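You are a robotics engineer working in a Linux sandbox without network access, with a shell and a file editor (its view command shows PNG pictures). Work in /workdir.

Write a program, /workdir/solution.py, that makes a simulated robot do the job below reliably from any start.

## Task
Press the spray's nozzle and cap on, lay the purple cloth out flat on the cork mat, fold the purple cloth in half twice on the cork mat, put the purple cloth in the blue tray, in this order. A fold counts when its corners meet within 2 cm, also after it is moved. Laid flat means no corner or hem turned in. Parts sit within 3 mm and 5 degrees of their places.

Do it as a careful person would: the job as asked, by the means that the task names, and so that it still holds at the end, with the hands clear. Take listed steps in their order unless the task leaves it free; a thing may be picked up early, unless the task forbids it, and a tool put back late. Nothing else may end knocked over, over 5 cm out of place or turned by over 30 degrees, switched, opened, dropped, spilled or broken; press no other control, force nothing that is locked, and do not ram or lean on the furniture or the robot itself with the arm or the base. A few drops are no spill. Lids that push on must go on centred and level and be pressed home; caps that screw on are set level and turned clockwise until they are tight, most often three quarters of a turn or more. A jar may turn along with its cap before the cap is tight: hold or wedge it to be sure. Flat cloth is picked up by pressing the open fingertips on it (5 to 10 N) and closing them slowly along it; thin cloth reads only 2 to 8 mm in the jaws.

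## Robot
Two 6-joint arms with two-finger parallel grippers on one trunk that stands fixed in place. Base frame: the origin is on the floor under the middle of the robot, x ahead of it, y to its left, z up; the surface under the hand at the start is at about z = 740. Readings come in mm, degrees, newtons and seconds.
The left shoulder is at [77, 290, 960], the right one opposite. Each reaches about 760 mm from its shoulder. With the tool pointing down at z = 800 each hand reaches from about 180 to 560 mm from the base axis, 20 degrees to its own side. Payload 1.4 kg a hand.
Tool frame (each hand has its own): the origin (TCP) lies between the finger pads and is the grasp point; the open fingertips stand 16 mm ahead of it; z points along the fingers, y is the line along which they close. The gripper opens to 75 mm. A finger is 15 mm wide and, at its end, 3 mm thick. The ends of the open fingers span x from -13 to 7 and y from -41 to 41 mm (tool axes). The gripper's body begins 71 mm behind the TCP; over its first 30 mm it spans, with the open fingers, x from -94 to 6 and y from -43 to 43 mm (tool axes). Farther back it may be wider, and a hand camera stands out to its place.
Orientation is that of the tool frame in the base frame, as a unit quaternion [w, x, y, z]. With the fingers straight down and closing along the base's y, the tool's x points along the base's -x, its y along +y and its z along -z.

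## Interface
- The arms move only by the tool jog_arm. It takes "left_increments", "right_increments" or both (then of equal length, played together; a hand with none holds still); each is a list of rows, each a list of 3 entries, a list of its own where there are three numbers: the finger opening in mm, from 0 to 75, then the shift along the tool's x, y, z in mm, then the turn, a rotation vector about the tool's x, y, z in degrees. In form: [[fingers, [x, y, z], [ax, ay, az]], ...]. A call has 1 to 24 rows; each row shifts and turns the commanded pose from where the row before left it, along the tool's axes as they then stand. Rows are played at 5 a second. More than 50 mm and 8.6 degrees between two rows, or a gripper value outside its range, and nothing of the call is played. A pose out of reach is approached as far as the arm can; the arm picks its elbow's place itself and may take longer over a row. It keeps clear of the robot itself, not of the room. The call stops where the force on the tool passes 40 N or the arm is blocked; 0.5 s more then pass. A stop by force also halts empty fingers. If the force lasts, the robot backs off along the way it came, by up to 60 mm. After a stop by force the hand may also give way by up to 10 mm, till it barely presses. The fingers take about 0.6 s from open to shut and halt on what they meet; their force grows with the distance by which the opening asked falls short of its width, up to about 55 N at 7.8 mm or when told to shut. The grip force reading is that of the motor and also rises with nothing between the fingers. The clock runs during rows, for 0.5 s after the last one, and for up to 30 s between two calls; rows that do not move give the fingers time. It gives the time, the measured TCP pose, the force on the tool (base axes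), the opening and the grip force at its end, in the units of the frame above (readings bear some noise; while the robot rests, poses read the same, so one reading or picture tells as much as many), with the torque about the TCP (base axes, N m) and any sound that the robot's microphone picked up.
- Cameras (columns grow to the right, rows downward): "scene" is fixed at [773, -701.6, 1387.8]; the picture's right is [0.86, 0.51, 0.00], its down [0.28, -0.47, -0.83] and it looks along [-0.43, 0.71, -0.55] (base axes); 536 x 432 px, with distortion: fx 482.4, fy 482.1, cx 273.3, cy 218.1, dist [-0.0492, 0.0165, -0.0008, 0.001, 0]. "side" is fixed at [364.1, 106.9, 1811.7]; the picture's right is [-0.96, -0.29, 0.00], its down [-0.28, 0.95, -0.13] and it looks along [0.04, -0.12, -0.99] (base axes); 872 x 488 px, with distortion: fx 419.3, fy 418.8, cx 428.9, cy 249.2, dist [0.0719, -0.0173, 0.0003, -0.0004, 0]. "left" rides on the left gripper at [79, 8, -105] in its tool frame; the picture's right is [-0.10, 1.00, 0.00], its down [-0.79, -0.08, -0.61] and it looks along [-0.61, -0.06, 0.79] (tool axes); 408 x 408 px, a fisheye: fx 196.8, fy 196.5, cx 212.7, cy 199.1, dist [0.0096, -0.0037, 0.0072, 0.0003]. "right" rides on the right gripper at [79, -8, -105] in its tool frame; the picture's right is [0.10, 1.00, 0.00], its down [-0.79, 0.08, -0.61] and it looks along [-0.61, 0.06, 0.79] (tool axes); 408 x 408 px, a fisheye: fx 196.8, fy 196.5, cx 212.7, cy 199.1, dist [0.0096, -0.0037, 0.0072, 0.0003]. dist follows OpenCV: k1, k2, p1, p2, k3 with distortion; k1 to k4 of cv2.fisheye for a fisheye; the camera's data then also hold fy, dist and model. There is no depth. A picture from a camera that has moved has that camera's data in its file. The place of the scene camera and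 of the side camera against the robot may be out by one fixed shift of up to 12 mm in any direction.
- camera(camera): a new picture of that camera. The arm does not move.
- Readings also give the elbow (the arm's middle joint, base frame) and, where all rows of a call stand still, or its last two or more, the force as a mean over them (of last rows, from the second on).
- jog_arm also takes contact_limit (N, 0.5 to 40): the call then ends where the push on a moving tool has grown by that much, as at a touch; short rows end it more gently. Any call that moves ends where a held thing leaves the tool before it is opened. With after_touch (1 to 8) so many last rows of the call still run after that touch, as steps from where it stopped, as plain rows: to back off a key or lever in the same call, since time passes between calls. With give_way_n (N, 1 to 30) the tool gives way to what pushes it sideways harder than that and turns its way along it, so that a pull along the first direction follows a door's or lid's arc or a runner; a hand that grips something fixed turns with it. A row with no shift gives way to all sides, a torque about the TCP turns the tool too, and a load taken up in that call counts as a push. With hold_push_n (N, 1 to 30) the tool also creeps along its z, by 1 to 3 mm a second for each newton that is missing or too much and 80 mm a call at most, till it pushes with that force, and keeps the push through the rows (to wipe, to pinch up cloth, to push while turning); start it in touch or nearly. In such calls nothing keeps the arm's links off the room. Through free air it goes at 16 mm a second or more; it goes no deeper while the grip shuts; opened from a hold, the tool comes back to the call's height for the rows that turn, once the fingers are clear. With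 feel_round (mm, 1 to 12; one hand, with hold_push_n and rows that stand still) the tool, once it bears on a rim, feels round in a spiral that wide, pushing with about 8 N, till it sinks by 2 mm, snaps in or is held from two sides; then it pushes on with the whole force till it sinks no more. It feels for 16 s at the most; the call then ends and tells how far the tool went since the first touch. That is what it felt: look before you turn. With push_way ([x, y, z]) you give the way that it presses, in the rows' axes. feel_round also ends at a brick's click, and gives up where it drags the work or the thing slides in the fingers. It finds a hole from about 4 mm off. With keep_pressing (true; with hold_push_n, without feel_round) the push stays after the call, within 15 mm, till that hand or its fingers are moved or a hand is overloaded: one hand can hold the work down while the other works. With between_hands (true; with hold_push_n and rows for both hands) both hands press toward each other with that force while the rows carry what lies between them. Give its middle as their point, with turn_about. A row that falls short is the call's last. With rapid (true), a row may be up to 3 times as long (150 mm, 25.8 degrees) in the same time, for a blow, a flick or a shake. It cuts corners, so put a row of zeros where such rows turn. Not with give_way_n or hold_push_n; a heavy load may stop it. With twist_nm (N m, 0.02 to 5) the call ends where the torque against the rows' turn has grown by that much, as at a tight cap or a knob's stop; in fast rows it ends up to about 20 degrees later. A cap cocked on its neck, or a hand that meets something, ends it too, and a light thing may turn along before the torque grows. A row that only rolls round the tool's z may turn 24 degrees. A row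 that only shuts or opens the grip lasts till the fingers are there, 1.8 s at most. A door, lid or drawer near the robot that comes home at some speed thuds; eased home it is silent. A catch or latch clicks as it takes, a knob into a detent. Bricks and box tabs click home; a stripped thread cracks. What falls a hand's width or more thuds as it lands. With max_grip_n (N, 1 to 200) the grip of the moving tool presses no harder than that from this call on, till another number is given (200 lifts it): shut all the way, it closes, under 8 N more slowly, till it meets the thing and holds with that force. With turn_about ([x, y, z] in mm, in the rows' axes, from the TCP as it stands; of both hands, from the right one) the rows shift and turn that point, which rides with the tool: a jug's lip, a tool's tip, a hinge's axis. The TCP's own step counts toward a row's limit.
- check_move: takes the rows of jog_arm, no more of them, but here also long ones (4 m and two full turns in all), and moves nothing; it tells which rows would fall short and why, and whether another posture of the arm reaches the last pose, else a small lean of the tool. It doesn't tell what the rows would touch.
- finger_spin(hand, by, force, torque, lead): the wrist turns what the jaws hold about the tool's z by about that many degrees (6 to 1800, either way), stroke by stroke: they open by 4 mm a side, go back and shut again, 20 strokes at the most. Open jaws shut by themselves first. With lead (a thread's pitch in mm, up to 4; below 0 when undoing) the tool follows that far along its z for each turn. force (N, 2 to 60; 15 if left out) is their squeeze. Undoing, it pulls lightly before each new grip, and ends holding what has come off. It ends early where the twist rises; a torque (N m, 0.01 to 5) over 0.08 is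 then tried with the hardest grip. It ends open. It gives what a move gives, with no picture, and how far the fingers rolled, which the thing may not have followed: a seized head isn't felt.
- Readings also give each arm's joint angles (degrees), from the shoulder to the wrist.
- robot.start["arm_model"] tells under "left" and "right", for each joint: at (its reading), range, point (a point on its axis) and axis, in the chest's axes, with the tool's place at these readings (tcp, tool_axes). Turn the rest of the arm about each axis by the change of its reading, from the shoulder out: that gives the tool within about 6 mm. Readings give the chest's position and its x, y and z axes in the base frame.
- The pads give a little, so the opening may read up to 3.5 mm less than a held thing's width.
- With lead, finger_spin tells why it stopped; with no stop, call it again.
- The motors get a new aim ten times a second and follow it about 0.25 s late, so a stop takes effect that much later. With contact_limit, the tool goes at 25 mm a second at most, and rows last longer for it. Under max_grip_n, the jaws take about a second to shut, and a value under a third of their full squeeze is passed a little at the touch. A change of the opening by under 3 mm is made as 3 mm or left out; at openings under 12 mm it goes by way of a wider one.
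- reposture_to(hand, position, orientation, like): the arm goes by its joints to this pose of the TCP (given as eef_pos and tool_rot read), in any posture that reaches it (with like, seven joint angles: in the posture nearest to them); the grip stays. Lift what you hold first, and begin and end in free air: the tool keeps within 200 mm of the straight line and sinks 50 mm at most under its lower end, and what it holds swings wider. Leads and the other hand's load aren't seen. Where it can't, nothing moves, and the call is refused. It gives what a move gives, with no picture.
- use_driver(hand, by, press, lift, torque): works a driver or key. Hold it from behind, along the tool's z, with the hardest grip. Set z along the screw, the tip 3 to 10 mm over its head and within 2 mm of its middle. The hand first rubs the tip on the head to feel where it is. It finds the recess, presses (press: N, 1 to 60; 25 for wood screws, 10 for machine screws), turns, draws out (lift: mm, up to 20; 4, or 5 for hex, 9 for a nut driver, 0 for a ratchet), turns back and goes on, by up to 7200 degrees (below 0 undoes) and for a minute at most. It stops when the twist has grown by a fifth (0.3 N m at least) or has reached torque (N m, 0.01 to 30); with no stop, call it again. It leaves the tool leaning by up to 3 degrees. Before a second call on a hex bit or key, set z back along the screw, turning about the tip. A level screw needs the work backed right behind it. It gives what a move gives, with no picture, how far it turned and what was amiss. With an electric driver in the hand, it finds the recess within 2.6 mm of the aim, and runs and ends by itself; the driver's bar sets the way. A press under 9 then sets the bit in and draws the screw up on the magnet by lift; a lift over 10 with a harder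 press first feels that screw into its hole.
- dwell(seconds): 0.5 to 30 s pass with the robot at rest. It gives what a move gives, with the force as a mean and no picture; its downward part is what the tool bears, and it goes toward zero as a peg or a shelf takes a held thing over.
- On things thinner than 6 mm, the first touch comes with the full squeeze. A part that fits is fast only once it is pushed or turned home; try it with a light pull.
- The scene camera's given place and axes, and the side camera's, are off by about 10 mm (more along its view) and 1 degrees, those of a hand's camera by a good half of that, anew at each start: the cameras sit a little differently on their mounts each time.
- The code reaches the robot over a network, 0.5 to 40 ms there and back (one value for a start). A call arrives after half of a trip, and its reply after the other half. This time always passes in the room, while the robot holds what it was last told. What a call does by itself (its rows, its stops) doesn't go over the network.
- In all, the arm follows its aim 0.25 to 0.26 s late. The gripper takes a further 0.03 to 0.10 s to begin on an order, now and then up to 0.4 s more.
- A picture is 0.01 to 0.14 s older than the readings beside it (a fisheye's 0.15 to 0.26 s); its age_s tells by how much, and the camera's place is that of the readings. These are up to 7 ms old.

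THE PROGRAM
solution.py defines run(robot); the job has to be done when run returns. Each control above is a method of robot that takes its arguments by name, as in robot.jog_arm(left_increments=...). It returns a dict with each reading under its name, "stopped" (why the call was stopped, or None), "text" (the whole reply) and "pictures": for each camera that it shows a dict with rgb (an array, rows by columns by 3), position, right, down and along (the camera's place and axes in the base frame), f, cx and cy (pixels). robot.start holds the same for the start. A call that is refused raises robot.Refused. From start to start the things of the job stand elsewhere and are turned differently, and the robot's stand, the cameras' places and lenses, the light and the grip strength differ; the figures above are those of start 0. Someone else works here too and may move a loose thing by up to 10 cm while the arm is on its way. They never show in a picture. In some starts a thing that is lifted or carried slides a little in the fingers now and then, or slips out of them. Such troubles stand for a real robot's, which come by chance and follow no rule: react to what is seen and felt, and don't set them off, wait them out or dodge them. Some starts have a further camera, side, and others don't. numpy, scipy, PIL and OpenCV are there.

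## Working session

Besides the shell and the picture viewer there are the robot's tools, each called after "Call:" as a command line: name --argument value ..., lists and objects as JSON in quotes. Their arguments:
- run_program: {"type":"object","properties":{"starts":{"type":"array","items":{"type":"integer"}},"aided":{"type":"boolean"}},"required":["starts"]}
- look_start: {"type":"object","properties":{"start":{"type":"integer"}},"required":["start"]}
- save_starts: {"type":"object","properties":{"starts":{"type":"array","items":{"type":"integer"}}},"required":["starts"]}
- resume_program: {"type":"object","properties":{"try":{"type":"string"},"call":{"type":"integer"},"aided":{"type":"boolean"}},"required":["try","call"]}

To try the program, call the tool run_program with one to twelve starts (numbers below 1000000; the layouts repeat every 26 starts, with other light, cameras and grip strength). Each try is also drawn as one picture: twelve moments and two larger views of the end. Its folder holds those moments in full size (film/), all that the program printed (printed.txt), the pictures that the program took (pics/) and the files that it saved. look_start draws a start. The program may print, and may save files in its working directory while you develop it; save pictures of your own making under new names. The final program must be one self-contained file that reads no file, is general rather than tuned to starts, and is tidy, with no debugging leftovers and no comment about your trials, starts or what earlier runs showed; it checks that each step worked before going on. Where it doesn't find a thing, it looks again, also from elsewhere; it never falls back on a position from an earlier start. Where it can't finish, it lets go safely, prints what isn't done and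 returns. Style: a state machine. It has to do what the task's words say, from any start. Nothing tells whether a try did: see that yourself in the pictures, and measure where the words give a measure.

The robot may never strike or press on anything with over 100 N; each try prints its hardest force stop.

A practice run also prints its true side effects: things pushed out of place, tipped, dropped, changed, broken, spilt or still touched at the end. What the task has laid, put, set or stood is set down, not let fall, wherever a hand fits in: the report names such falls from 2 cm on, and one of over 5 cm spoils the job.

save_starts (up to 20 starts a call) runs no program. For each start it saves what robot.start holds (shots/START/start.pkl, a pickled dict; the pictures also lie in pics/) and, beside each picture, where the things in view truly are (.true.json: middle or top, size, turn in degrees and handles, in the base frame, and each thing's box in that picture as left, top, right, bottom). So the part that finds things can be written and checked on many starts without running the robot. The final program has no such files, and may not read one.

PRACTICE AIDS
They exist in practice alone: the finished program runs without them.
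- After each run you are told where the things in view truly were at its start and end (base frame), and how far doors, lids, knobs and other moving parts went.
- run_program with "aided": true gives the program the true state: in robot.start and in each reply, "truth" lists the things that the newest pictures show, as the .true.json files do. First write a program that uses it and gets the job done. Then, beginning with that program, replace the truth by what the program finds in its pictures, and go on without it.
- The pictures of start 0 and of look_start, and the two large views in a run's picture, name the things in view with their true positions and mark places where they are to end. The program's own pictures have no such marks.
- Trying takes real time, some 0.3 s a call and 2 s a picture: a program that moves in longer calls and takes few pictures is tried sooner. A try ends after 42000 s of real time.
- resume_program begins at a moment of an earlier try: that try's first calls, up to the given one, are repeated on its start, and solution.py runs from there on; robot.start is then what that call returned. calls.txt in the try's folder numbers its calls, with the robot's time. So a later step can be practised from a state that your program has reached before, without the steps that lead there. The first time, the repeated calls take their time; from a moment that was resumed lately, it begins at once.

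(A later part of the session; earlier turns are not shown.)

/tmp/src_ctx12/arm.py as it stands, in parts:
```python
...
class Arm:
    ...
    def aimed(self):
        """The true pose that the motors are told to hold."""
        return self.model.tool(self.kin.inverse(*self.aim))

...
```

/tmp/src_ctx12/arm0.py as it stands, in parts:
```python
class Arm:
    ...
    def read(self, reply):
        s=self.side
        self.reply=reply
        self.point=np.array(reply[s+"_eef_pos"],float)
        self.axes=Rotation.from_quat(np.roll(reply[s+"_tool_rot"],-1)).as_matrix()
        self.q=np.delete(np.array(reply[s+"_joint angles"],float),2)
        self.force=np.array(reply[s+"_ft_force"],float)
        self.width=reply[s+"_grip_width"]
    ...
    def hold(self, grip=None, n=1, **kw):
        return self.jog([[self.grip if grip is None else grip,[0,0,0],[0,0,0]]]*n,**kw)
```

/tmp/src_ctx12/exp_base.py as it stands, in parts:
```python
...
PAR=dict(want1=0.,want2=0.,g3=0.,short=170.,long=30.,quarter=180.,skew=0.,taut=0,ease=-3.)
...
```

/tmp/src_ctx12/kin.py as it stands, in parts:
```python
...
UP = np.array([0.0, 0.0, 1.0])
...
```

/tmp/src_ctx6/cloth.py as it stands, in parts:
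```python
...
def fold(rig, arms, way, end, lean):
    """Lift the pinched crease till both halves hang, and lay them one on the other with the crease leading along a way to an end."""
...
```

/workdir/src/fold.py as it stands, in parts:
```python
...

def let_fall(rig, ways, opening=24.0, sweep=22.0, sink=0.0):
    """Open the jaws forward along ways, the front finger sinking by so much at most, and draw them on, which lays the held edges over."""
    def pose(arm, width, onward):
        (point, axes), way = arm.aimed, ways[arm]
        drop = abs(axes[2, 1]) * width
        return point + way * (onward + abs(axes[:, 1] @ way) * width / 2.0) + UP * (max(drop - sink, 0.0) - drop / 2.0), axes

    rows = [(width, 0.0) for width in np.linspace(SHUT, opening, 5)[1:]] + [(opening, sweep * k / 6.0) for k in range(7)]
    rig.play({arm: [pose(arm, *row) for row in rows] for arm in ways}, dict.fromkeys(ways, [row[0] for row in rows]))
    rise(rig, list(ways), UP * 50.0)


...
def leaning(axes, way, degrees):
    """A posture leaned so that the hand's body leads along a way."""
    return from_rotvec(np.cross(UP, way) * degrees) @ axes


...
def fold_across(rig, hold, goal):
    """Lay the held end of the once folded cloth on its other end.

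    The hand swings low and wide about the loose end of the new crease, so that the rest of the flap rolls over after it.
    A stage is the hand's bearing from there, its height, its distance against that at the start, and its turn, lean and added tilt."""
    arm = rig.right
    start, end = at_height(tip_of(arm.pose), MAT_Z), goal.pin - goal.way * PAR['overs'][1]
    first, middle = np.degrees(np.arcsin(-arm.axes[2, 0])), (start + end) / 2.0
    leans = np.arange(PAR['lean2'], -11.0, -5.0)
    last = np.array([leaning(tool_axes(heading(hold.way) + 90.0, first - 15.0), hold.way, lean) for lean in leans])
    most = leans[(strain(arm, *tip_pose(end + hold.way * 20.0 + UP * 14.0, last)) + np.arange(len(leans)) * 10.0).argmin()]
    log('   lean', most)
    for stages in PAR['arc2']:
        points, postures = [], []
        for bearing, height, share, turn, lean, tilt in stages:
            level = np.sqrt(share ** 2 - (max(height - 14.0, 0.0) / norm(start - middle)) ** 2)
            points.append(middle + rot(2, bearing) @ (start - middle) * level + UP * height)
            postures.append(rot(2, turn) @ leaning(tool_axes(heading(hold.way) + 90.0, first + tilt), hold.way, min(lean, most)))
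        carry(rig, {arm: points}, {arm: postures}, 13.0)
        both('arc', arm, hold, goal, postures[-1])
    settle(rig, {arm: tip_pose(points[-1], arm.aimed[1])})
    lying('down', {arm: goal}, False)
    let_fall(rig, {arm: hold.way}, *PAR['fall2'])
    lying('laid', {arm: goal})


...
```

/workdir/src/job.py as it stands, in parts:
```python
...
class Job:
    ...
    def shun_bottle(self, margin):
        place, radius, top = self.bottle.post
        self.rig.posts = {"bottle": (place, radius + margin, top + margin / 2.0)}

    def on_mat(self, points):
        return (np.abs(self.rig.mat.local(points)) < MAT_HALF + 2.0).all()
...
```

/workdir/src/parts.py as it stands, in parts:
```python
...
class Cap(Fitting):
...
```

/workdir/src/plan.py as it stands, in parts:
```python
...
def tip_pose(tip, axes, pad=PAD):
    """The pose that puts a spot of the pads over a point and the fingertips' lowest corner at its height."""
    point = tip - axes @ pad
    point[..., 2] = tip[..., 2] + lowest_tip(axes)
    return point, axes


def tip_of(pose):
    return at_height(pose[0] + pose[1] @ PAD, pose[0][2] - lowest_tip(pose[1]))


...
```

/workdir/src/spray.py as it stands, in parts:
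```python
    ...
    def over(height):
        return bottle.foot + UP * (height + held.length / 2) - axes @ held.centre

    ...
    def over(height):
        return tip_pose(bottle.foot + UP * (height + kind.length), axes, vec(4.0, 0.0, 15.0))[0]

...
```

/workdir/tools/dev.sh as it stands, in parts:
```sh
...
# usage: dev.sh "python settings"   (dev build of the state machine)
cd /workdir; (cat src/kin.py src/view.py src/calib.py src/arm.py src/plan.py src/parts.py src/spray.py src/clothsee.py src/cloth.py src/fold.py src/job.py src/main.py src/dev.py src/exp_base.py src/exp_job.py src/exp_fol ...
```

```bash
cd /workdir; cat tools/force.py; cat tools/bo; grep -n "post" src/parts.py src/spray.py; cat src/exp_base.py
```

```text
# usage: force.py layout state flat|strip|stripx|quarter [PAR overrides]  : one state against the fake robot
exec(open('/workdir/tools/fake.py').read())
import sys
print=builtins.print
def log(*a):
    if str(a[0]).strip() not in('hover','QUAD','halves','tray'): print(*[np.round(x,1) if isinstance(x,float) else x for x in a])
def rel(tag,arms,way,wish): print('   ',tag,int(angle_between(arms[0].axes,wish)),end='')
def show(*a): pass
def spy(t): pass
def mark(*a): pass
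def rect(c,hx,hy,yaw=0): return (np.array([[hx,hy],[-hx,hy],[-hx,-hy],[hx,-hy]])@rot(2,yaw)[:2,:2].T+c[:2])
_held=held
def held(t,holds):
    _held(t,holds)
    if t=='pulled': f.poly=f.poly+[-(max(f.poly[:,0].max()+m[0]-max(m[0]-30.,PAR['far']),0)-12),0]
    if t=='lifted': pass
_rise=rise
def rise(rig,arms,by=UP*70.):
    _rise(rig,arms,by)
    if abs(by[2]-32.)<.1: f.poly=np.minimum(f.poly,[999,f.poly[:,1].max()-45])
if len(sys.argv)>4: PAR.update(eval(sys.argv[4]))
for n in map(int,sys.argv[1].split(',')):
    f,job=make(n,[[0,0]]*4); rig=job.rig; m=rig.mat.centre; print('=====',n,m)
    f.poly=dict(flat=rect(work_place(rig)-m,148,148,2),strip=rect(np.clip(vec(460.,-70.,743.)-m,[-8,10,0],[8,10,0]),148,73,-28),s52=rect(vec(452.,-27.,743.)-m,148,73,-28),stripy=rect(vec(max(m[0]-18,PAR['far'])-74-m[0],work_place(rig)[1]-m[1],0),74,146,1),stripx=rect(vec(-25,0,0),148,73,-2),
      quarter=rect(vec(max(m[0]-18,PAR['far'])-74-m[0],work_place(rig)[1]-m[1]-73,0),73,73,0))[sys.argv[3]]
    job.rig.tray=Tray(m+[195,330,0],0.); job.seen=survey(rig); [step(getattr(job,n)) for n in sys.argv[2].split(',')]
486.0 -245.0
488.0 -296.0
296.0 -282.0
352.0 -407.0
515.0 -283.0
431.0 -272.0
599.0 -309.0
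505.0 -296.0
421.0 -311.0
411.0 -402.0
462.0 -277.0
593.0 -276.0
421.0 -286.0
483.0 -340.0
409.0 -350.0
508.0 -316.0
425.0 -261.0
410.0 -359.0
549.0 -191.0
672.0 -320.0
487.0 -238.0
459.0 -352.0
429.0 -356.0
651.0 -265.0
491.0 -282.0
569.0 -258.0
486.0 -245.0
488.0 -296.0
296.0 -281.0
352.0 -407.0
515.0 -283.0
431.0 -272.0
599.0 -309.0
505.0 -295.0
421.0 -311.0
411.0 -402.0
462.0 -276.0
593.0 -276.0
421.0 -286.0
483.0 -340.0
src/parts.py:89:    def post(self):
src/parts.py:133:    def post(self):
src/spray.py:14:def clash(posts, points, clear):
src/spray.py:15:    """Whether points come near a post."""
src/spray.py:17:    for place, radius, top in posts.values():
src/spray.py:30:        for place, radius, top in arm.rig.posts.values():
src/spray.py:33:        cost += 1000.0 * ((points[:, 2] - lowest_tip(POSTURES) < 820.0) | clash(arm.rig.posts, points - UP * 50.0, 35.0))
src/spray.py:66:    others = {name: post for name, post in arm.rig.posts.items() if name != part.name}
src/spray.py:85:    del arm.rig.posts[part.name]
src/spray.py:118:    others = {name: post for name, post in rig.posts.items() if name != part.name}
src/spray.py:176:    if clash(arm.rig.posts, way - UP * 50.0, 70.0).any():
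src/spray.py:181:    """Costs of postures for pushing down on the bottle with the fingertips at a height over its foot.
src/spray.py:185:    cost = strain(arm, points, axes, (0.0, 45.0), posts={"bottle": (bottle.centre, 22.0, bottle.foot[2] + 90.0)})
import random
def tc(): return np.array([world(c) for c in T('cloth')['own_corners']])
def yt(A): return int(heading(-A[:,0])),int(round(np.degrees(np.arcsin(-A[2,0]))))
def spy(tag):
    if MATTRUE[0] is None or not globals().get('SPY'): return
    W[0].rig.look('scene').tag=tag; log('   spy',tag,[(int(norm(tc()-tip_of(a.pose)).argmin()),ints(min(tc()-tip_of(a.pose),key=norm)),a.width) for a in W[0].rig.arms],ints(tc()))
LAST={}
import random
def LEAN():
    LAST['lean']=random.choice(globals().get('LEANS',[0.,25.])); return LAST['lean']
def before():
    if MATTRUE[0] is not None: LAST['before']=tc()
def px(plan,p): return tuple(np.int32(np.array(plan.xy.shape[:2])-1-(np.asarray(p)[:2]-plan.low))[::-1].tolist())
def save_top():
    im=LAST['im']; plan=LAST['plan']; c=LAST['c']
    u,v=px(plan,c); u=int(np.clip(u,240,im.shape[1]-240)); v=int(np.clip(v,220,im.shape[0]-220))
    out=im[v-220:v+220,u-240:u+240].copy()
    cv2.putText(out,LAST['text'],(5,432),0,.7,(0,255,255),2); cv2.imwrite(LAST['file'],out)
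def mark(tips,unlike):
    for p in tips.values(): cv2.circle(LAST['im'],px(LAST['plan'],p),9,(0,255,0),2)
    LAST['text']+=f' u{unlike:.0f}'; save_top()
    if MATTRUE[0] is not None: log('   choose',round(unlike),[(int(norm(tc()-p).argmin()),int(norm(tc()-p).min())) for p in tips.values()])
def show(o,q,tag):
    plan=o.plan; view=o.views[0]
    im=np.clip(plan.of(view,view.image,745)[::-1,::-1,::-1]*190,0,255).astype(np.uint8).copy()
    for p in o.points[::4]: cv2.circle(im,px(plan,p),0,(0,255,255),-1)
    for k in o.corners: cv2.putText(im,str(int(k.angle)),px(plan,k.point-k.inward*16),0,.55,(255,255,255),1)
    text=f'{tag} a{o.area:.2f}'
    log('   QUAD',tag,'area',round(o.area,3),'sides',q.sides,'gaps',q.gaps,'wob',round(q.wobble,1))
    if MATTRUE[0] is not None:
        C=tc(); t=T('cloth'); text+=f" o{t['lies_open']}"
        for i,p in enumerate(C):
            cv2.circle(im,px(plan,p),4,(0,0,255),-1);cv2.putText(im,f'{i}:{int(p[2]-743)}',px(plan,p+[-16,0,0]),0,.55,(0,0,255),1)
        log('   TRUE',tag,t['lies_open'],'top',t['top_z'],'sides',norm(C-np.roll(C,-1,0)).round(),'z',(C[:,2]-743).round())
        if tag=='fold1' and 'before' in LAST:
            B=LAST['before']; far=np.argsort(-B[:,0]); prs=[(i,min(far[2:],key=lambda j:abs(B[j,1]-B[i,1]))) for i in sorted(far[:2],key=lambda i:-B[i,1])]
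            LAST['m1']=max(norm(C[i]-C[j]) for i,j in prs); LAST['prs']=prs; log('   MISS1',ints(prs),[ints(C[i]-C[j]) for i,j in prs])
            text+=' m'+str([int(norm(C[i]-C[j])) for i,j in prs])
        if tag in('fold2','tray') and 'prs' in LAST:
            (a,b),(c,d)=LAST['prs']; m=int(norm(C[:,None]-C).max())
            log('   MISS2',tag,'max',m,'first',[ints(C[i]-C[j]) for i,j in LAST['prs']],'second',[ints(C[i]-C[j]) for i,j in ((c,a),(d,b))])
            text+=f' m{m}'; LAST['m2']=m
    LAST.update(im=im,plan=plan,text=text,c=o.centre,file=f'top_{NCALL[0]:04d}.png'); save_top()
    for v in o.views: v.tag='survey_'+tag
    closeups(q,tag)
PAR=dict(want1=0.,want2=0.,g3=0.,short=170.,long=30.,quarter=180.,skew=0.,taut=0,ease=-3.)
PROFS=dict(old=[(35.,30.),(0.,14.)],high=[(24.,75.),(7.,32.),(0.,12.)])
BASE=dict(jaws='t',jw=.3,depth=26.,open=44.,prof=PROFS['high'],ease=-3.)
PAR.update(BASE)
def draw(what,good=True):
    c=random.choice; v={}
    if not globals().get('DRAW'): return
    if what=='spread':
        PAR.update(BASE)
        if good:
            v=dict(c([dict(jaws='t',depth=26.,open=44.),dict(jaws='t',depth=20.,open=36.),dict(jaws='y',depth=24.,open=38.,jw=1.),dict(jaws='r',depth=26.,open=40.,jw=1.)]),p=c(['old','high','high']),ease=c([-8.,-3.]))
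            PAR['prof']=PROFS[v['p']]
    if what=='fold1': v=dict(taut=c([0,-3.]),ease=-3.,want1=c([0.,4.]))
    if what=='fold2': v=dict(skew=c([0.,8.,16.]),want2=4.)
    PAR.update(v); log('DRAW',what,v)
def ints(a): return str(np.round(a).astype(int).tolist()).replace(' ','')
def truehalves(arm,way):
    if MATTRUE[0] is None: return ''
    d=tc()-tip_of(arm.pose); return ints(d@way)+ints(d@np.cross(way,UP))
def rel(tag,arms,way,wish):
    if MATTRUE[0] is None or not globals().get('SPY'): return
    v=W[0].rig.look('scene'); v.tag=tag; d=tc()-at_height(np.mean([tip_of(a.pose) for a in arms],0),743)
    log('   ',tag,int(angle_between(arms[0].axes,wish)),'along',ints(d@way),'out',ints(d@np.cross(way,UP)),'z',ints(d[:,2]),'w',[a.width for a in arms])
def closeup(arm,point,yaw,tag):
    pts=at_height(point,787.)+45*np.stack([np.cos(np.radians(YAWS)),np.sin(np.radians(YAWS)),0*YAWS],-1)
    cost=np.abs(wrap(YAWS-yaw))+2*np.abs(TILTS-20)+strain(arm,pts,POSTURES,(0.,60.)); k=cost.argmin()
    if cost[k]>1000: return log('   no closeup')
    other=[a for a in arm.rig.arms if a is not arm][0]
    glide(arm.rig,{arm:(pts[k]+UP*70,POSTURES[k]),other:home(other)}); arm.move(pts[k],POSTURES[k]); v=arm.look(); v.tag='close_'+tag; arm.shift(UP*70)
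def closeups(q,tag):
    rig=W[0].rig
    if not globals().get('CLOSE'): return
    if tag=='fold1' and q.sides.min()<175:
        closeup(rig.left,q.corners[(q.corners@vec(1,1,0)).argmax()],-120,tag); closeup(rig.right,q.corners[(q.corners@vec(1,-1,0)).argmax()],120,tag)
    if tag=='fold2' and q.sides.max()<190:
        closeup(rig.right,q.corners[(q.corners@vec(1,-1,0)).argmax()],120,tag)
def next_variant():
    for i,v in enumerate(globals().get('VARIANTS',[])):
        try: os.mkdir(f'/tmp/var_{TAG}_{i}')
        except FileExistsError: continue
        PAR.update(v); log('VARIANT',v); return
def tag(v,t): v.tag=t
```

```bash
cd /workdir; cat src/parts.py src/spray.py
```

```text
# ---------------------------------------------------------------- seeing the spray's parts

def teal(image):
    """How far green and blue stand above red, and the pixels of the label's and cap's colour."""
    red, green, blue = np.moveaxis(image, -1, 0)
    rise = np.minimum(green, blue) - red
    return rise, (rise > 0.27 * green + 0.012) & (np.abs(blue - green) < 0.6 * rise)


def black(image):
    """How dark each pixel is, and the pixels of the nozzle's colour."""
    return -0.35 * np.minimum(image[..., 0], 1.0), (image.max(-1) < 0.42) & (np.ptp(image, axis=-1) < 0.12)


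def at_pixels(image, pixels):
    pixels = pixels.astype(np.float32).reshape(-1, pixels.shape[-2], 2)
    return cv2.remap(image.astype(np.float32), pixels[..., 0], pixels[..., 1], cv2.INTER_CUBIC, borderMode=cv2.BORDER_REPLICATE)


class Cylinder:
    """A round part of one colour, fitted to its outline in any number of views."""

    solid = True

    def __init__(self, centre, axis=UP):
        self.centre, self.axis = np.array(centre, float), axis

    def contour(self, view):
        """Points on the outline, with their outward normals and lengths in the picture."""
        height = (view.origin - self.centre) @ self.axis
        eye = view.origin - self.centre - height * self.axis
        edge, half = np.arccos(self.radius / max(norm(eye), self.radius)), self.length / 2
        upper = 2 * np.pi - edge if self.solid and height > half else -edge
        lower = edge - 2 * np.pi if self.solid and height < -half else edge
        legs = [(edge, -half, edge, half), (edge, half, upper, half), (-edge, half, -edge, -half), (-edge, -half, lower, -half)]
        angle, offset = np.vstack([np.linspace(leg[:2], leg[2:], 16, endpoint=False) for leg in legs]).T[..., None]
        points = self.centre + offset * self.axis + self.radius * (
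            np.cos(angle) * unit(eye) + np.sin(angle) * np.cross(self.axis, unit(eye)))
        pixels = view.project(points)
        normals = (np.roll(pixels, -1, 0) - np.roll(pixels, 1, 0))[:, ::-1] * [0.5, -0.5]
        return points, unit(normals) * np.sign((normals * (pixels - pixels.mean(0))).sum()), norm(normals)

    def scale(self, view):
        return view.focal[0] / norm(self.centre - view.origin)

    def scores(self, view, contrast, shifts, step):
        """How well the outline lies on the colour's edge, for each shift of the part."""
        points, normals, lengths = self.contour(view)
        pixels, reach = view.project(points + shifts[:, None]), 0.8 + step * self.scale(view)
        rise = sum(at_pixels(contrast, pixels - gap * normals) - at_pixels(contrast, pixels + gap * normals)
                   for gap in (reach, 0.45 * reach))
        return np.tanh(np.maximum(rise, 0.0) / 0.5) @ lengths

    def fit(self, views, steps=(1.0, 0.3, 0.1), ways=np.eye(3)[:2]):
        """Slide the part along some ways, and turn it if it lies on its side, till its outline fits the views."""
        contrasts = [self.colour(view.image)[0] for view in views]
        grid = (np.indices([9] * len(ways)).reshape(len(ways), -1).T - 4) @ np.array(ways)
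        grid = grid[np.argsort(norm(grid))]
        for step in steps:
            turns = [0.0] if self.upright else vec(0, -1, 1, -2, 2, -3, 3) * (25.0 if step > 3.0 else 3.0 * step)
            tried = [type(self)(self.centre, rot(2, turn) @ self.axis) for turn in turns]
            scores = np.array([sum(part.scores(view, contrast, grid * step, step) for view, contrast in zip(views, contrasts))
                               for part in tried])
            turn, shift = np.unravel_index(scores.argmax(), scores.shape)
            self.centre, self.axis, self.score = self.centre + grid[shift] * step, tried[turn].axis, scores.max()
        return self

    def agreement(self, view):
        """The share of the outline that has the part's colour inside it and an edge on it."""
        points, normals, lengths = self.contour(view)
        contrast, mask = self.colour(view.image)
        pixels, gap = view.project(points), 1.0 + 0.8 * self.scale(view)
        inside, outside = pixels - gap * normals, pixels + gap * normals
        good = (at_pixels(contrast, inside) - at_pixels(contrast, outside) > 0.045) & (at_pixels(mask, inside - 0.5 * gap * normals) > 0.5)
        return float((good & view.shows(pixels))[0] @ lengths / lengths.sum())

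    @property
    def upright(self):
        return abs(self.axis[2]) > 0.7

    @property
    def height(self):
        """The middle's height over what the part rests on."""
        return self.length / 2 if self.upright else self.radius

    @property
    def post(self):
        radius = self.radius if self.upright else np.hypot(self.radius, self.length / 2)
        return self.centre, radius, self.centre[2] + self.height

    @classmethod
    def rested(cls, views, mat, place, steps):
        """The part near a place on the bench, standing or lying, whichever fits the views better."""
        parts = [cls(place, axis) for axis in cls.attitudes]
        for part in parts:
            for some in (steps[:2], steps[2:]):
                part.centre[2] = mat.ground(part.centre) + part.height
                part.fit(views, some)
        return max(parts, key=lambda part: part.score * (cls.favour if part.upright else 1.0))

    @classmethod
    def find(cls, views, mat, others=()):
        """The best fit among the patches of the part's colour and size on the bench, or None."""
        found, tried = [], []
        for view in views:
            _, _, stats, middles = cv2.connectedComponentsWithStats(cls.colour(view.image)[1].astype(np.uint8))
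            for area, middle in zip(stats[1:, 4], middles[1:]):
                seed = cls(view.on_plane(middle, TABLE_Z + cls(np.zeros(3)).height))
                size = area / seed.scale(view) ** 2 / (2.0 * cls.radius * cls.length)
                if (0.1 < size < 2.5 and area > 12 and mat.near(seed.centre)
                        and all(norm(seed.centre - place) > cls.radius for place in tried)):
                    tried.append(seed.centre)
                    found.append(cls.rested(views, mat, seed.centre, (cls.radius / 3.2, 2.0, 1.0, 0.5)))
        found = [part for part in found if all(norm((part.centre - other.centre)[:2]) > 0.9 * (cls.radius + other.radius) for other in others)]
        support = [np.sort([part.agreement(view) for view in views])[-2:].mean() for part in found]
        log('   find', cls.__name__, [(p.centre.round(1).tolist(), round(float(s), 2)) for p, s in zip(found, support)])
        return found[int(np.argmax(support))] if found and max(support) > cls.enough else None


class Bottle(Cylinder):
    """The bottle, known by its label."""

    name, radius, length, height, enough, least = "bottle", 21.2, 60.5, 43.5, 0.29, 0.15
    colour, attitudes, favour, solid = staticmethod(teal), [UP], 1.0, False

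    @property
    def foot(self):
        return self.centre - UP * self.height

    @property
    def post(self):
        return self.centre, self.radius + 1.0, self.foot[2] + 132.0

    def orient(self, views):
        """Find the way that the label faces."""
        normals = along(np.arange(0.0, 360.0, 10.0))
        points = self.centre + normals * self.radius + UP * np.linspace(-26.0, 26.0, 7)[:, None, None]
        votes, seen = 0.0, 0.0
        for view in views:
            facing = np.maximum(normals @ unit(view.origin - self.centre), 0.0) * view.shows(view.project(self.centre))
            votes = votes + facing * (np.minimum(2.0 * at_pixels(teal(view.image)[1], view.project(points)).mean(0), 1.0) - 0.5)
            seen = seen + facing
        self.front = unit(votes / (seen + 0.2) @ normals)


class Fitting(Cylinder):
    """A part that is pushed on the bottle. Once it is oriented, its axis points out of its open end.

    Heights of its rim on the bottle: near the top (entry), surely on its way (guided) and home (seat).
    The fingertips take it at a height (hold) over its rim."""

    attitudes = [-UP, along(0.0)]

    def orient(self, views):
        """Tell the open end by the shade inside its rim. Returns whether a view showed an end well enough."""
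        votes = 0.0
        for view in views:
            eye = unit(view.origin - self.centre)
            facing, near = eye @ self.axis, unit(eye - (eye @ self.axis) * self.axis)
            if abs(facing) * self.scale(view) * self.bore > 0.9 + self.bore / 6 and self.agreement(view) > 0.7:
                face = self.centre + np.sign(facing) * self.axis * self.length / 2
                ring = along(np.arange(0.0, 360.0, 30.0))[:, :2] @ [near, np.cross(self.axis, near)]
                shade, light = (np.median(at_pixels(view.image[..., 1], view.project(face + radius * ring)))
                                for radius in (0.4 * self.bore, self.rim))
                votes += np.sign(facing) * np.clip(0.7 - shade / light, -0.2, 0.2)
                log('      end', round(facing, 2), round(self.scale(view), 2), round(shade / light, 2))
        self.axis = self.axis * (-1.0 if votes < 0.0 else 1.0)
        return abs(votes) > 0.12 or (self.upright and votes == 0.0)


class Nozzle(Fitting):
    name, radius, length, bore, rim, enough, least, favour = "nozzle", 7.0, 16.0, 2.5, 4.5, 0.6, 0.35, 1.08
    entry, guided, seat, hold, grip = 112.0, 109.0, 106.3, 3.5, 55.0
    colour = staticmethod(black)


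class Cap(Fitting):
    name, radius, length, bore, rim, enough, least, favour = "cap", 13.0, 36.0, 12.0, 11.6, 0.65, 0.4, 1.0
    entry, guided, seat, hold, grip = 116.0, 101.0, 92.0, 16.0, 30.0
    colour = staticmethod(teal)


# ---------------------------------------------------------------- handling the spray's parts

HOLD = vec(2.0, 0.0, 9.0)
FINE_YAWS, FINE_TILTS = (grid.ravel() for grid in np.meshgrid(np.arange(-180.0, 180.0, 5.0), np.arange(-50.0, 58.0, 2.5)))
FINE = tool_axes(FINE_YAWS, FINE_TILTS)


def outward(arm, point):
    return heading(point - arm.kin.base)


def clash(posts, points, clear):
    """Whether points come near a post."""
    hit = np.zeros(points.shape[:-1], bool)
    for place, radius, top in posts.values():
        hit |= (norm((points - place)[..., :2]) < radius + clear) & (points[..., 2] < top + 3.0)
    return hit


def peek(arm, point, yaw, distance=170.0):
    """A close view of a point, as near as may be along a heading, past the bottle."""
    origin = arm.model.camera_mount()[0]
    options = []
    for more in (0.0, 50.0, 110.0, 180.0):
        points = point - POSTURES @ (origin + (distance + more) * vec(-0.36, 0.0, 0.93))
        cost = np.abs(wrap(YAWS - yaw)) + np.abs(TILTS - 25.0) + 0.25 * more + strain(arm, points, POSTURES, (0.0, -25.0))
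        sight = point + (points + POSTURES @ origin - point) * np.linspace(0.1, 0.9, 9)[:, None, None]
        for place, radius, top in arm.rig.posts.values():
            if norm((place - point)[:2]) > radius:
                cost += 150.0 * ((norm((sight - place)[..., :2]) < radius + 16.0) & (sight[..., 2] < top + 10.0)).any(0)
        cost += 1000.0 * ((points[:, 2] - lowest_tip(POSTURES) < 820.0) | clash(arm.rig.posts, points - UP * 50.0, 35.0))
        options.append((cost.min(), points[cost.argmin()], POSTURES[cost.argmin()]))
    cost, *pose = min(options, key=lambda option: option[0])
    if cost > 1000.0:
        raise Failed("the hand cannot get a close view")
    glide(arm.rig, {arm: pose})
    return arm.look()


def close_in(arm, part, goal, axes, opening=None):
    """Come straight down to a pose that goes with a part, placing the part against the hand on the way."""
    glide(arm.rig, {arm: (goal() + UP * 70.0, axes)}, None if opening is None else {arm: [opening]})
    for height in (70.0, 30.0, 0.0):
        if height < 70.0:
            arm.move(goal() + UP * height, axes, step=15.0)
        view = arm.look()
        view.origin, view.axes = arm.model.camera(arm.q)
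        steep = unit(view.origin - part.centre)[2] > 0.55 or height == 70.0
        part.fit([view], (2.5, 1.0, 0.3, 0.1), np.eye(3)[:2] if steep else [axes[:, 1], UP])
        log('      close', part.name, part.centre, round(part.agreement(view), 2), steep)
        if part.agreement(view) < part.least:
            raise Failed(f"the {part.name} is not where it was seen")
    return view


def across_sight(arm, part, view):
    """Two directions across a view's line of sight to a part."""
    return [arm.axes[:, 1], np.cross(arm.axes[:, 1], unit(part.centre - view.origin))]


def grasp_poses(arm, part, axes):
    """Poses that straddle a part, and what each costs. At the end of the arm's reach they take its near end."""
    tip = at_height(part.centre, part.centre[2] - part.height + (part.hold if part.upright else 3.0))
    others = {name: post for name, post in arm.rig.posts.items() if name != part.name}
    middle = tip_pose(tip, axes, HOLD)[0]
    points = np.array([middle, middle + 2.0 * UP - along(outward(arm, tip)) * (3.0 if part.upright else 0.3 * part.length)])
    cost = strain(arm, points, np.array([axes, axes]), (0.0, 30.0), -2.0, others) + [[0.0], [120.0]]
    cost += 3.0 * np.maximum(np.degrees(np.arcsin(axes[:, 2, 0])) - 30.0, 0.0)
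    for side in (-1.0, 1.0):
        for spot in (vec(3.0, side * (part.radius + 10.0), 14.0), vec(-3.0, side * (part.radius + 14.0), -5.0)):
            cost += 300.0 * clash(others, points + axes @ spot, 8.0)
    return points[cost.argmin(0), np.arange(len(axes))], cost.min(0)


def grasp(arm, part, axes):
    """Close the fingers on a part and lift it. The arm then knows the part's place in the tool's frame."""
    def goal():
        return grasp_poses(arm, part, axes[None])[0][0]

    endwise = abs(part.axis @ axes[:, 1])
    opening = 2.0 * part.radius + 16.0 + (part.length - part.radius) * endwise
    close_in(arm, part, lambda: goal() + UP * (part.height + 14.0), axes, opening)
    del arm.rig.posts[part.name]
    height = arm.sink(goal(), axes, 4.0, 3.0)[1]
    view = arm.glimpse()
    part.fit([view], (0.4, 0.1), across_sight(arm, part, view))
    log('   grasp', part.centre, round(part.agreement(view), 2), arm.point - goal())
    if height > goal()[2] + 7.0 or part.agreement(view) < 0.25:
        raise Failed(f"the fingers did not come down round the {part.name}")
    arm.fingers(0.0, 4, max_grip_n=part.grip)
    view = arm.glimpse()
    if abs(arm.width + 1.5 - (part.length if endwise > 0.7 else 2.0 * part.radius)) > 4.0:
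        raise Failed(f"the fingers missed the {part.name}")
    part.centre = part.centre + ((arm.point - part.centre) @ arm.axes[:, 1]) * arm.axes[:, 1]
    part.fit([view], (0.3, 0.1), across_sight(arm, part, view)[1:])
    arm.held = type(part)(arm.axes.T @ (part.centre - arm.point), arm.axes.T @ part.axis)
    arm.held.clear = part.agreement(view)
    log('   closed', arm.width, round(part.agreement(view), 2), arm.held.centre)
    arm.shift(UP * 60.0, step=15.0)


def follow_slide(arm, view):
    """Note how far the held part has slid down in the fingers. Returns whether it still sits straight in them."""
    held = arm.held
    if arm.width < 2.0 * held.radius - 5.0:
        arm.held = None
        raise Failed(f"the {held.name} slipped out of the fingers")
    part = type(held)(arm.point + arm.axes @ held.centre, arm.axes @ held.axis).fit([view], (1.5, 0.5, 0.1), [UP])
    log('      slid', arm.axes.T @ (part.centre - arm.point) - held.centre, round(part.agreement(view), 2))
    held.centre = arm.axes.T @ (part.centre - arm.point)
    return part.agreement(view) > 0.6 * held.clear


def free_spot(rig, part):
    """A handy spot for a part on the mat's right half, clear of the other parts."""
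    others = {name: post for name, post in rig.posts.items() if name != part.name}
    spots = rig.mat.centre + np.array([(x, y, 0.0) for x in np.arange(-140.0, 141.0, 20.0) for y in np.arange(-150.0, 1.0, 25.0)])
    return spots[(norm(spots[:, :2] - [390.0, -160.0]) + 500.0 * clash(others, spots, 110.0)
                  + 500.0 * clash(others, spots, 50.0)).argmin()]


def set_down(arm, spot, axes):
    """Put the held part on a spot of the bench and draw the hand up."""
    height = type(arm.held)(spot, axes @ arm.held.axis).height
    over_bottle(arm, spot)
    glide(arm.rig, {arm: (spot + UP * (height + 45.0) - axes @ arm.held.centre, axes)})
    follow_slide(arm, arm.glimpse())
    goal = spot + UP * height - axes @ arm.held.centre
    arm.move(goal + UP * 14.0, axes, step=12.0)
    arm.sink(goal - UP * 8.0, axes, 3.0, 2.0)
    let_go(arm)


def put_aside(arm):
    """Stand the held part on a free spot, the same way up as it is held. Returns the spot."""
    spot, turns = free_spot(arm.rig, arm.held), np.arange(-180.0, 180.0, 10.0)
    axes = rot(2, turns) @ arm.axes
    points = spot + UP * arm.held.length / 2 - axes @ arm.held.centre
    set_down(arm, spot, axes[(strain(arm, points, axes, (0.0, 50.0)) + 0.1 * np.abs(turns)).argmin()])
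    return spot


def let_go(arm):
    arm.play([arm.pose] * 3, np.linspace(arm.width, min(arm.width + 20.0, OPEN), 4)[1:])
    arm.held = None
    arm.shift(UP * 50.0, step=12.0)


def turn_over(arm, part):
    """Take a part to a free spot and stand it on its open end, or else lay it so that it can be stood up next."""
    spot = free_spot(arm.rig, part)
    points, costs = grasp_poses(arm, part, FINE)
    askew = np.degrees(np.arcsin(np.abs(FINE[:, :, 1] @ part.axis).clip(0.0, 1.0)))
    costs = costs + np.minimum(askew, 110.0 - askew) * 4.0
    point = spot + UP * (part.length / 2 + 2.0)
    places = strain(arm, np.tile(point, (len(FINE), 1)), FINE, (0.0, 50.0))
    picks, puts = np.argsort(costs)[:300], np.flatnonzero(places < 1000.0)
    after = np.einsum("pij,gj->gpi", FINE[puts], part.axis @ FINE[picks])
    standing = np.degrees(np.arccos(np.clip(-after[..., 2], -1.0, 1.0))) * 15.0 + 2000.0 * (askew[picks, None] > 8.0)
    lying = 400.0 + np.abs(after[..., 2]) * 2000.0 + np.abs(wrap(heading(after) - outward(arm, spot)))
    total = costs[picks, None] + places[puts] + np.minimum(standing, lying)
    pick, put = np.unravel_index(total.argmin(), total.shape)
    log('   turn', part.name, yt(FINE[picks[pick]]), yt(FINE[puts[put]]), total.min(), costs[picks[pick]], after[pick, put])
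    if costs[picks[pick]] > 1000.0:
        raise Failed(f"the {part.name} is out of reach")
    grasp(arm, part, FINE[picks[pick]])
    set_down(arm, spot, FINE[puts[put]])
    return type(part)(spot + UP * 15.0, after[pick, put])


def over_bottle(arm, goal):
    """Lift the hand over the bottle's height if the bottle is near its way."""
    way = arm.point + np.linspace(0.0, 1.0, 20)[:, None] * at_height(goal - arm.point, 0.0)
    if clash(arm.rig.posts, way - UP * 50.0, 70.0).any():
        arm.move(at_height(arm.aimed[0], 925.0), step=20.0)


def pressing_costs(arm, bottle, height, axes):
    """Costs of postures for pushing down on the bottle with the fingertips at a height over its foot.

    The push should pass near the wrist's soft joints, the elbow be well bent and the camera see the label."""
    points = tip_pose(bottle.foot + UP * height, axes, HOLD)[0]
    cost = strain(arm, points, axes, (0.0, 45.0), posts={"bottle": (bottle.centre, 22.0, bottle.foot[2] + 90.0)})
    _, _, wrist, hand = arm.kin.chain(arm.kin.inverse(points, axes))[:4]
    out = along(outward(arm, hand))
    cost += 0.5 * np.hypot(((points - wrist) * out).sum(-1), ((points - hand) * np.cross(UP, out)).sum(-1))
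    cost += 2.0 * np.maximum(50.0 - arm.model.joints(points + UP * 25.0, axes)[:, 2], 0.0)
    cost += 2.0 * np.maximum(np.abs(wrap(heading(axes[:, :, 0]) - heading(bottle.front))) - 115.0, 0.0)
    return cost + 1000.0 * (axes[:, 2, 0] > 0.0)


def push_on(arm, bottle):
    """Centre the held part over the bottle and push it home, trying spots round about. Returns whether it went on."""
    def over(height):
        return bottle.foot + UP * (height + held.length / 2) - axes @ held.centre

    held = arm.held
    upright = np.abs(FINE @ held.axis + UP).max(1)
    axes = FINE[(pressing_costs(arm, bottle, held.seat + held.hold, FINE) + 3000.0 * upright).argmin()]
    axes = from_rotvec(np.degrees(np.cross(UP, axes @ held.axis))) @ axes
    log('   push', yt(axes), heading(bottle.front))
    over_bottle(arm, bottle.centre)
    view = close_in(arm, bottle, lambda: over(held.entry + 18.0), axes)
    ahead, clear, way = unit(np.cross(axes[:, 1], UP)), bottle.agreement(view), 0.0
    for nudge in (0.0, 2.0, 3.5, -1.8, -3.5, 1.0):
        if not follow_slide(arm, view):
            return False
        goal = over(held.seat - 6.0) + ahead * nudge * way
        misalign(arm, held, bottle)
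        _, touch, snapped = arm.sink(goal, axes, 3.5, 2.5)
        log('   touched', touch - over(held.entry)[2])
        # A touch that comes early means that the bottle is nearer to the camera than it seemed.
        way = way or np.sign(over(held.entry + 1.5)[2] - touch)
        if not snapped:
            push, height, snapped = arm.sink(goal, axes, 18.0, 2.0, onward=True)
        if not snapped and push > 14.0 and height < max(touch - 1.5, over(held.guided)[2]):
            push, height, snapped = arm.sink(goal, axes, 29.0, 2.0, onward=True)
        log('   pushed', nudge * way, arm.force[2], arm.point[2] - touch, arm.point[2] - over(held.seat)[2], snapped)
        st('pushed', held.name, 'bottle')
        if snapped:
            return True
        arm.play([arm.pose])
        arm.shift(UP * 16.0, step=6.0)
        if Bottle(bottle.centre + UP * 6.0).fit([arm.glimpse()], (2.5, 0.8), [UP]).centre[2] > bottle.centre[2] + 7.0:
            log('   hangs')
            arm.sink(goal, axes, 30.0, 2.0)
            return True
        arm.move(over(held.entry + 24.0), axes, step=8.0)
        arm.sink(over(held.entry + 16.0), axes, 4.0, 3.0)
        view = arm.glimpse()
        if bottle.fit([view], (1.0, 0.3, 0.1)).agreement(view) < 0.5 * clear:
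            raise Failed("the bottle has moved")
    return False


def press_home(arm, bottle, kind):
    """Press on a part that sits too high on the bottle with the shut fingertips."""
    def over(height):
        return tip_pose(bottle.foot + UP * (height + kind.length), axes, vec(4.0, 0.0, 15.0))[0]

    axes = FINE[pressing_costs(arm, bottle, kind.seat + kind.length, FINE).argmin()]
    close_in(arm, bottle, lambda: over(kind.entry + 16.0), axes, 0.0)
    arm.sink(over(kind.seat - 6.0), axes, 32.0, 2.0)
    arm.play([arm.pose])
    arm.shift(UP * 50.0, step=12.0)
```

```bash
cd /workdir; python3 - <<'E'
import re
s=open('src/job.py').read()
s=s.replace('''        place, radius, top = self.bottle.post
        self.rig.posts = {"bottle": (place, radius + margin, top + margin / 2.0)}
''','''        place, radius, top = self.bottle.post
        self.rig.posts = {"bottle": (place, radius + margin, top + margin / 2.0 - Cap.length),
                          "cap": (place, Cap.radius + margin, top + margin / 2.0)}
''')
open('src/job.py','w').write(s)
s=open('src/fold.py').read()
s=s.replace('''def let_fall(rig, ways, opening=24.0, sweep=22.0, sink=0.0):
    """Open the jaws forward along ways, the front finger sinking by so much at most, and draw them on, which lays the held edges over."""
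    def pose(arm, width, onward):
        (point, axes), way = arm.aimed, ways[arm]
        drop = abs(axes[2, 1]) * width
        return point + way * (onward + abs(axes[:, 1] @ way) * width / 2.0) + UP * (max(drop - sink, 0.0) - drop / 2.0), axes
''','''def let_fall(rig, ways, opening=24.0, sweep=22.0, sink=0.0, swing=0.0):
    """Open the jaws forward along ways, the front finger sinking by so much at most, and draw them on, which lays the held edges over.

    With a swing of 1 the fingertips alone go on, and the hand's body stays where it is."""
    def pose(arm, width, onward):
        way = ways[arm]
        onward += abs(arm.aimed[1][:, 1] @ way) * width / 2.0
        axes = leaning(arm.aimed[1], way, -0.45 * swing * onward)
        drop = abs(axes[2, 1]) * width
        return tip_pose(tip_of(arm.aimed) + way * onward + UP * (max(drop - sink, 0.0) - drop / 2.0), axes)
''')
s=s.replace("tip_pose(end + hold.way * 20.0 + UP * 14.0, last)) + np.arange(len(leans)) * 10.0)","tip_pose(end + UP * 14.0, last)) + np.arange(len(leans)) * 10.0)")
s=s.replace("let_fall(rig, {arm: hold.way}, *PAR['fall2'])","let_fall(rig, {arm: hold.way}, *PAR['fall2'], swing=1.0)")
open('src/fold.py','w').write(s)
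E
tools/dev.sh "$(cat /tmp/fl)"; (timeout 500 tools/py tools/force.py 0,1,4,8,10,16,2 take_end,fold_second stripy "dict(lean2=40.)" 2>&1 | grep -E "=====|lean|FAIL|Error|rake|Trace|->" | head -60) ; timeout 200 tools/py tools/force.py 2 fold_first flat 2>&1 | head -30; sed -n 1,200p tools/fake.py | head -90
```

```text
===== 0 [438. -20. 743.]
DRAW fold2 {'depth2': 20.0, 'lean2': 20.0}
   rake [('r', 20.0, (0, 30), '[2,-2,-2]', 2.5, 0)]
>> take_end -> fold_second cpu 0.5
   lean 15.0
>> fold_second -> check_second cpu 0.2
===== 1 [538. -70. 743.]
DRAW fold2 {'depth2': 20.0, 'lean2': 20.0}
   rake [('r', 20.0, (0, 35), '[2,-3,-3]', 2.5, 0)]
>> take_end -> fold_second cpu 0.5
   lean 0.0
>> fold_second -> check_second cpu 0.2
===== 4 [538. -70. 743.]
DRAW fold2 {'depth2': 23.0, 'lean2': 40.0}
   rake [('r', 23.0, (0, 35), '[2,-3,-3]', 2.5, 0)]
>> take_end -> fold_second cpu 0.5
   lean 0.0
>> fold_second -> check_second cpu 0.2
===== 8 [438. -70. 743.]
DRAW fold2 {'depth2': 23.0, 'lean2': 40.0}
   rake [('r', 23.0, (0, 18), '[2,-1,-2]', 2.5, 0)]
>> take_end -> fold_second cpu 0.5
   lean 10.0
>> fold_second -> check_second cpu 0.2
===== 10 [538. -20. 743.]
DRAW fold2 {'depth2': 20.0, 'lean2': 40.0}
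   rake [('r', 20.0, (0, 42), '[2,-3,-4]', 2.5, 0)]
>> take_end -> fold_second cpu 0.5
   lean 5.0
>> fold_second -> check_second cpu 0.2
===== 16 [488. -20. 743.]
DRAW fold2 {'depth2': 23.0, 'lean2': 40.0}
   rake [('r', 23.0, (0, 38), '[2,-3,-3]', 2.5, 0)]
>> take_end -> fold_second cpu 0.5
   lean 10.0
>> fold_second -> check_second cpu 0.2
===== 2 [388. -20. 743.]
DRAW fold2 {'depth2': 20.0, 'lean2': 40.0}
   rake [('r', 20.0, (0, 18), '[2,-1,-2]', 2.5, 0)]
>> take_end -> fold_second cpu 0.5
   lean 35.0
>> fold_second -> check_second cpu 0.2
===== 2 [388. -20. 743.]
DRAW fold1 {'pre': 20.0, 'depth1': 19.0, 'sink1': 6.0}
   corner [-1,2] 
   rake [('l', 20.0, (2, 12), '[0,-1,0]', 2.5, 0)]
    taken (2, 12, -1) 324
    put (2, 12, -1)
FAILED fold_first the cloth's corners are out of reach
# kinematic stand-in robot with a flat painted cloth, for catching code errors and unreachable plans
exec(open('/workdir/tools/ck.py').read())
class Fake:
    class Refused(Exception): pass
    def __init__(s,n,poly):
        s.start=pickle.load(open(f'/workdir/shots/{n}/start.pkl','rb')); s.start.pop('truth',None)
        import json
        s.mat=np.array([t for t in json.load(open(f'/workdir/shots/{n}/pics/000_scene.true.json'))['things'] if 'cork' in t['name']][0]['top'])
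        s.poly=poly; s.t=0; s.kin={};s.pose={};s.mount={};s.w={}; s.bad=0
        for a in('left','right'):
            s.kin[a]=Kinematics(s.start['arm_model'][a],s.start['chest position'])
            s.pose[a]=s.kin[a].forward(np.delete(np.array(s.start[a+'_joint angles']),2)); v=_View(s.start['pictures'][a])
            p,A=s.pose[a]; s.mount[a]=A.T@(v.origin-p),A.T@v.axes; s.w[a]=75.
    def jog_arm(s,**k):
        for a in s.kin:
            for g,d,r in k.get(a+'_increments',[]):
                assert norm(np.array(d))<=50 and norm(np.array(r))<=8.6
                p,A=s.pose[a]; s.pose[a]=p+A@d,A@from_rotvec(r); s.w[a]=max(g,2.5) if s.pose[a][0][2]<800 or s.w[a]==2.5 else g
                m=s.kin[a].margin(s.kin[a].inverse(*s.pose[a]))
                if m<-2 and s.bad<s.t: s.bad=s.t+20; print('   FAKE out of reach',a,s.pose[a][0],round(m,1))
            if 'hold_push_n' in k and a+'_increments' in k: s.pose[a]=tip_pose(at_height(tip_of(s.pose[a]),745),s.pose[a][1])
        s.t+=.5+.2*max(len(k.get(a+'_increments',[])) for a in s.kin)
        r=dict(t=s.t,stopped=None,text='')
        for a in s.kin:
            r.update({a+'_joint angles':np.insert(s.kin[a].inverse(*s.pose[a]),2,0),a+'_eef_pos':s.pose[a][0],a+'_grip_width':s.w[a],a+'_ft_force':[0,0,0]})
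        return r
    def camera(s,camera):
        pic=dict(s.start['pictures'][camera])
        if camera in s.kin:
            p,A=s.pose[camera]; R=A@s.mount[camera][1]; pic.update(position=p+A@s.mount[camera][0],right=R[:,0],down=R[:,1],along=R[:,2])
        v=_View(pic); h,w=v.image.shape[:2]; P=v.on_plane(np.stack(np.meshgrid(np.arange(0,w,.5)-.25,np.arange(0,h,.5)-.25),-1),743)[...,:2]-s.mat[:2]
        im=np.full(P.shape[:2]+(3,),190,np.uint8); im[(np.abs(P)<MAT_HALF).all(-1)]=(170,122,78)
        for poly,col in ((np.array([[85,220],[305,220],[305,440],[85,440]]),(60,110,180)),(np.array(s.poly),(150,110,195))):
            M=np.zeros((1600,1600),np.uint8); cv2.fillPoly(M,[np.int32(poly[:,::-1]+800)],1); I=np.clip(np.round(P+800),0,1599).astype(int); im[M[I[...,0],I[...,1]]>0]=col
        pic['rgb']=cv2.resize(im,(w,h),interpolation=cv2.INTER_AREA); return dict(pictures={camera:pic})
def make(n,poly):
    f=Fake(n,poly); W[0]=w=Wrap(f); job=Job(w); w.rig=job.rig; job.loose=[]
    job.rig.mat=Mat(f.mat,0.); b=[float(x) for x in open('/workdir/tools/bo').read().split('\n')[n].split()]; job.bottle=Bottle(vec(*b,783.5)); job.shun_bottle(8.)
    for a in job.rig.arms: a.empty=1.2; a.model.x[:]=0; a.model.learn=lambda *k:None
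    glide(job.rig,{a:home(a) for a in job.rig.arms})
    return f,job
def step(state):
    t=time.process_time()
    try: nxt=state()
    except Failed as e: print('FAILED',state.__name__,e); return None
    print('>>',state.__name__,'->',nxt and nxt.__name__,'cpu',round(time.process_time()-t,1)); return nxt
os.chdir('/tmp')
```

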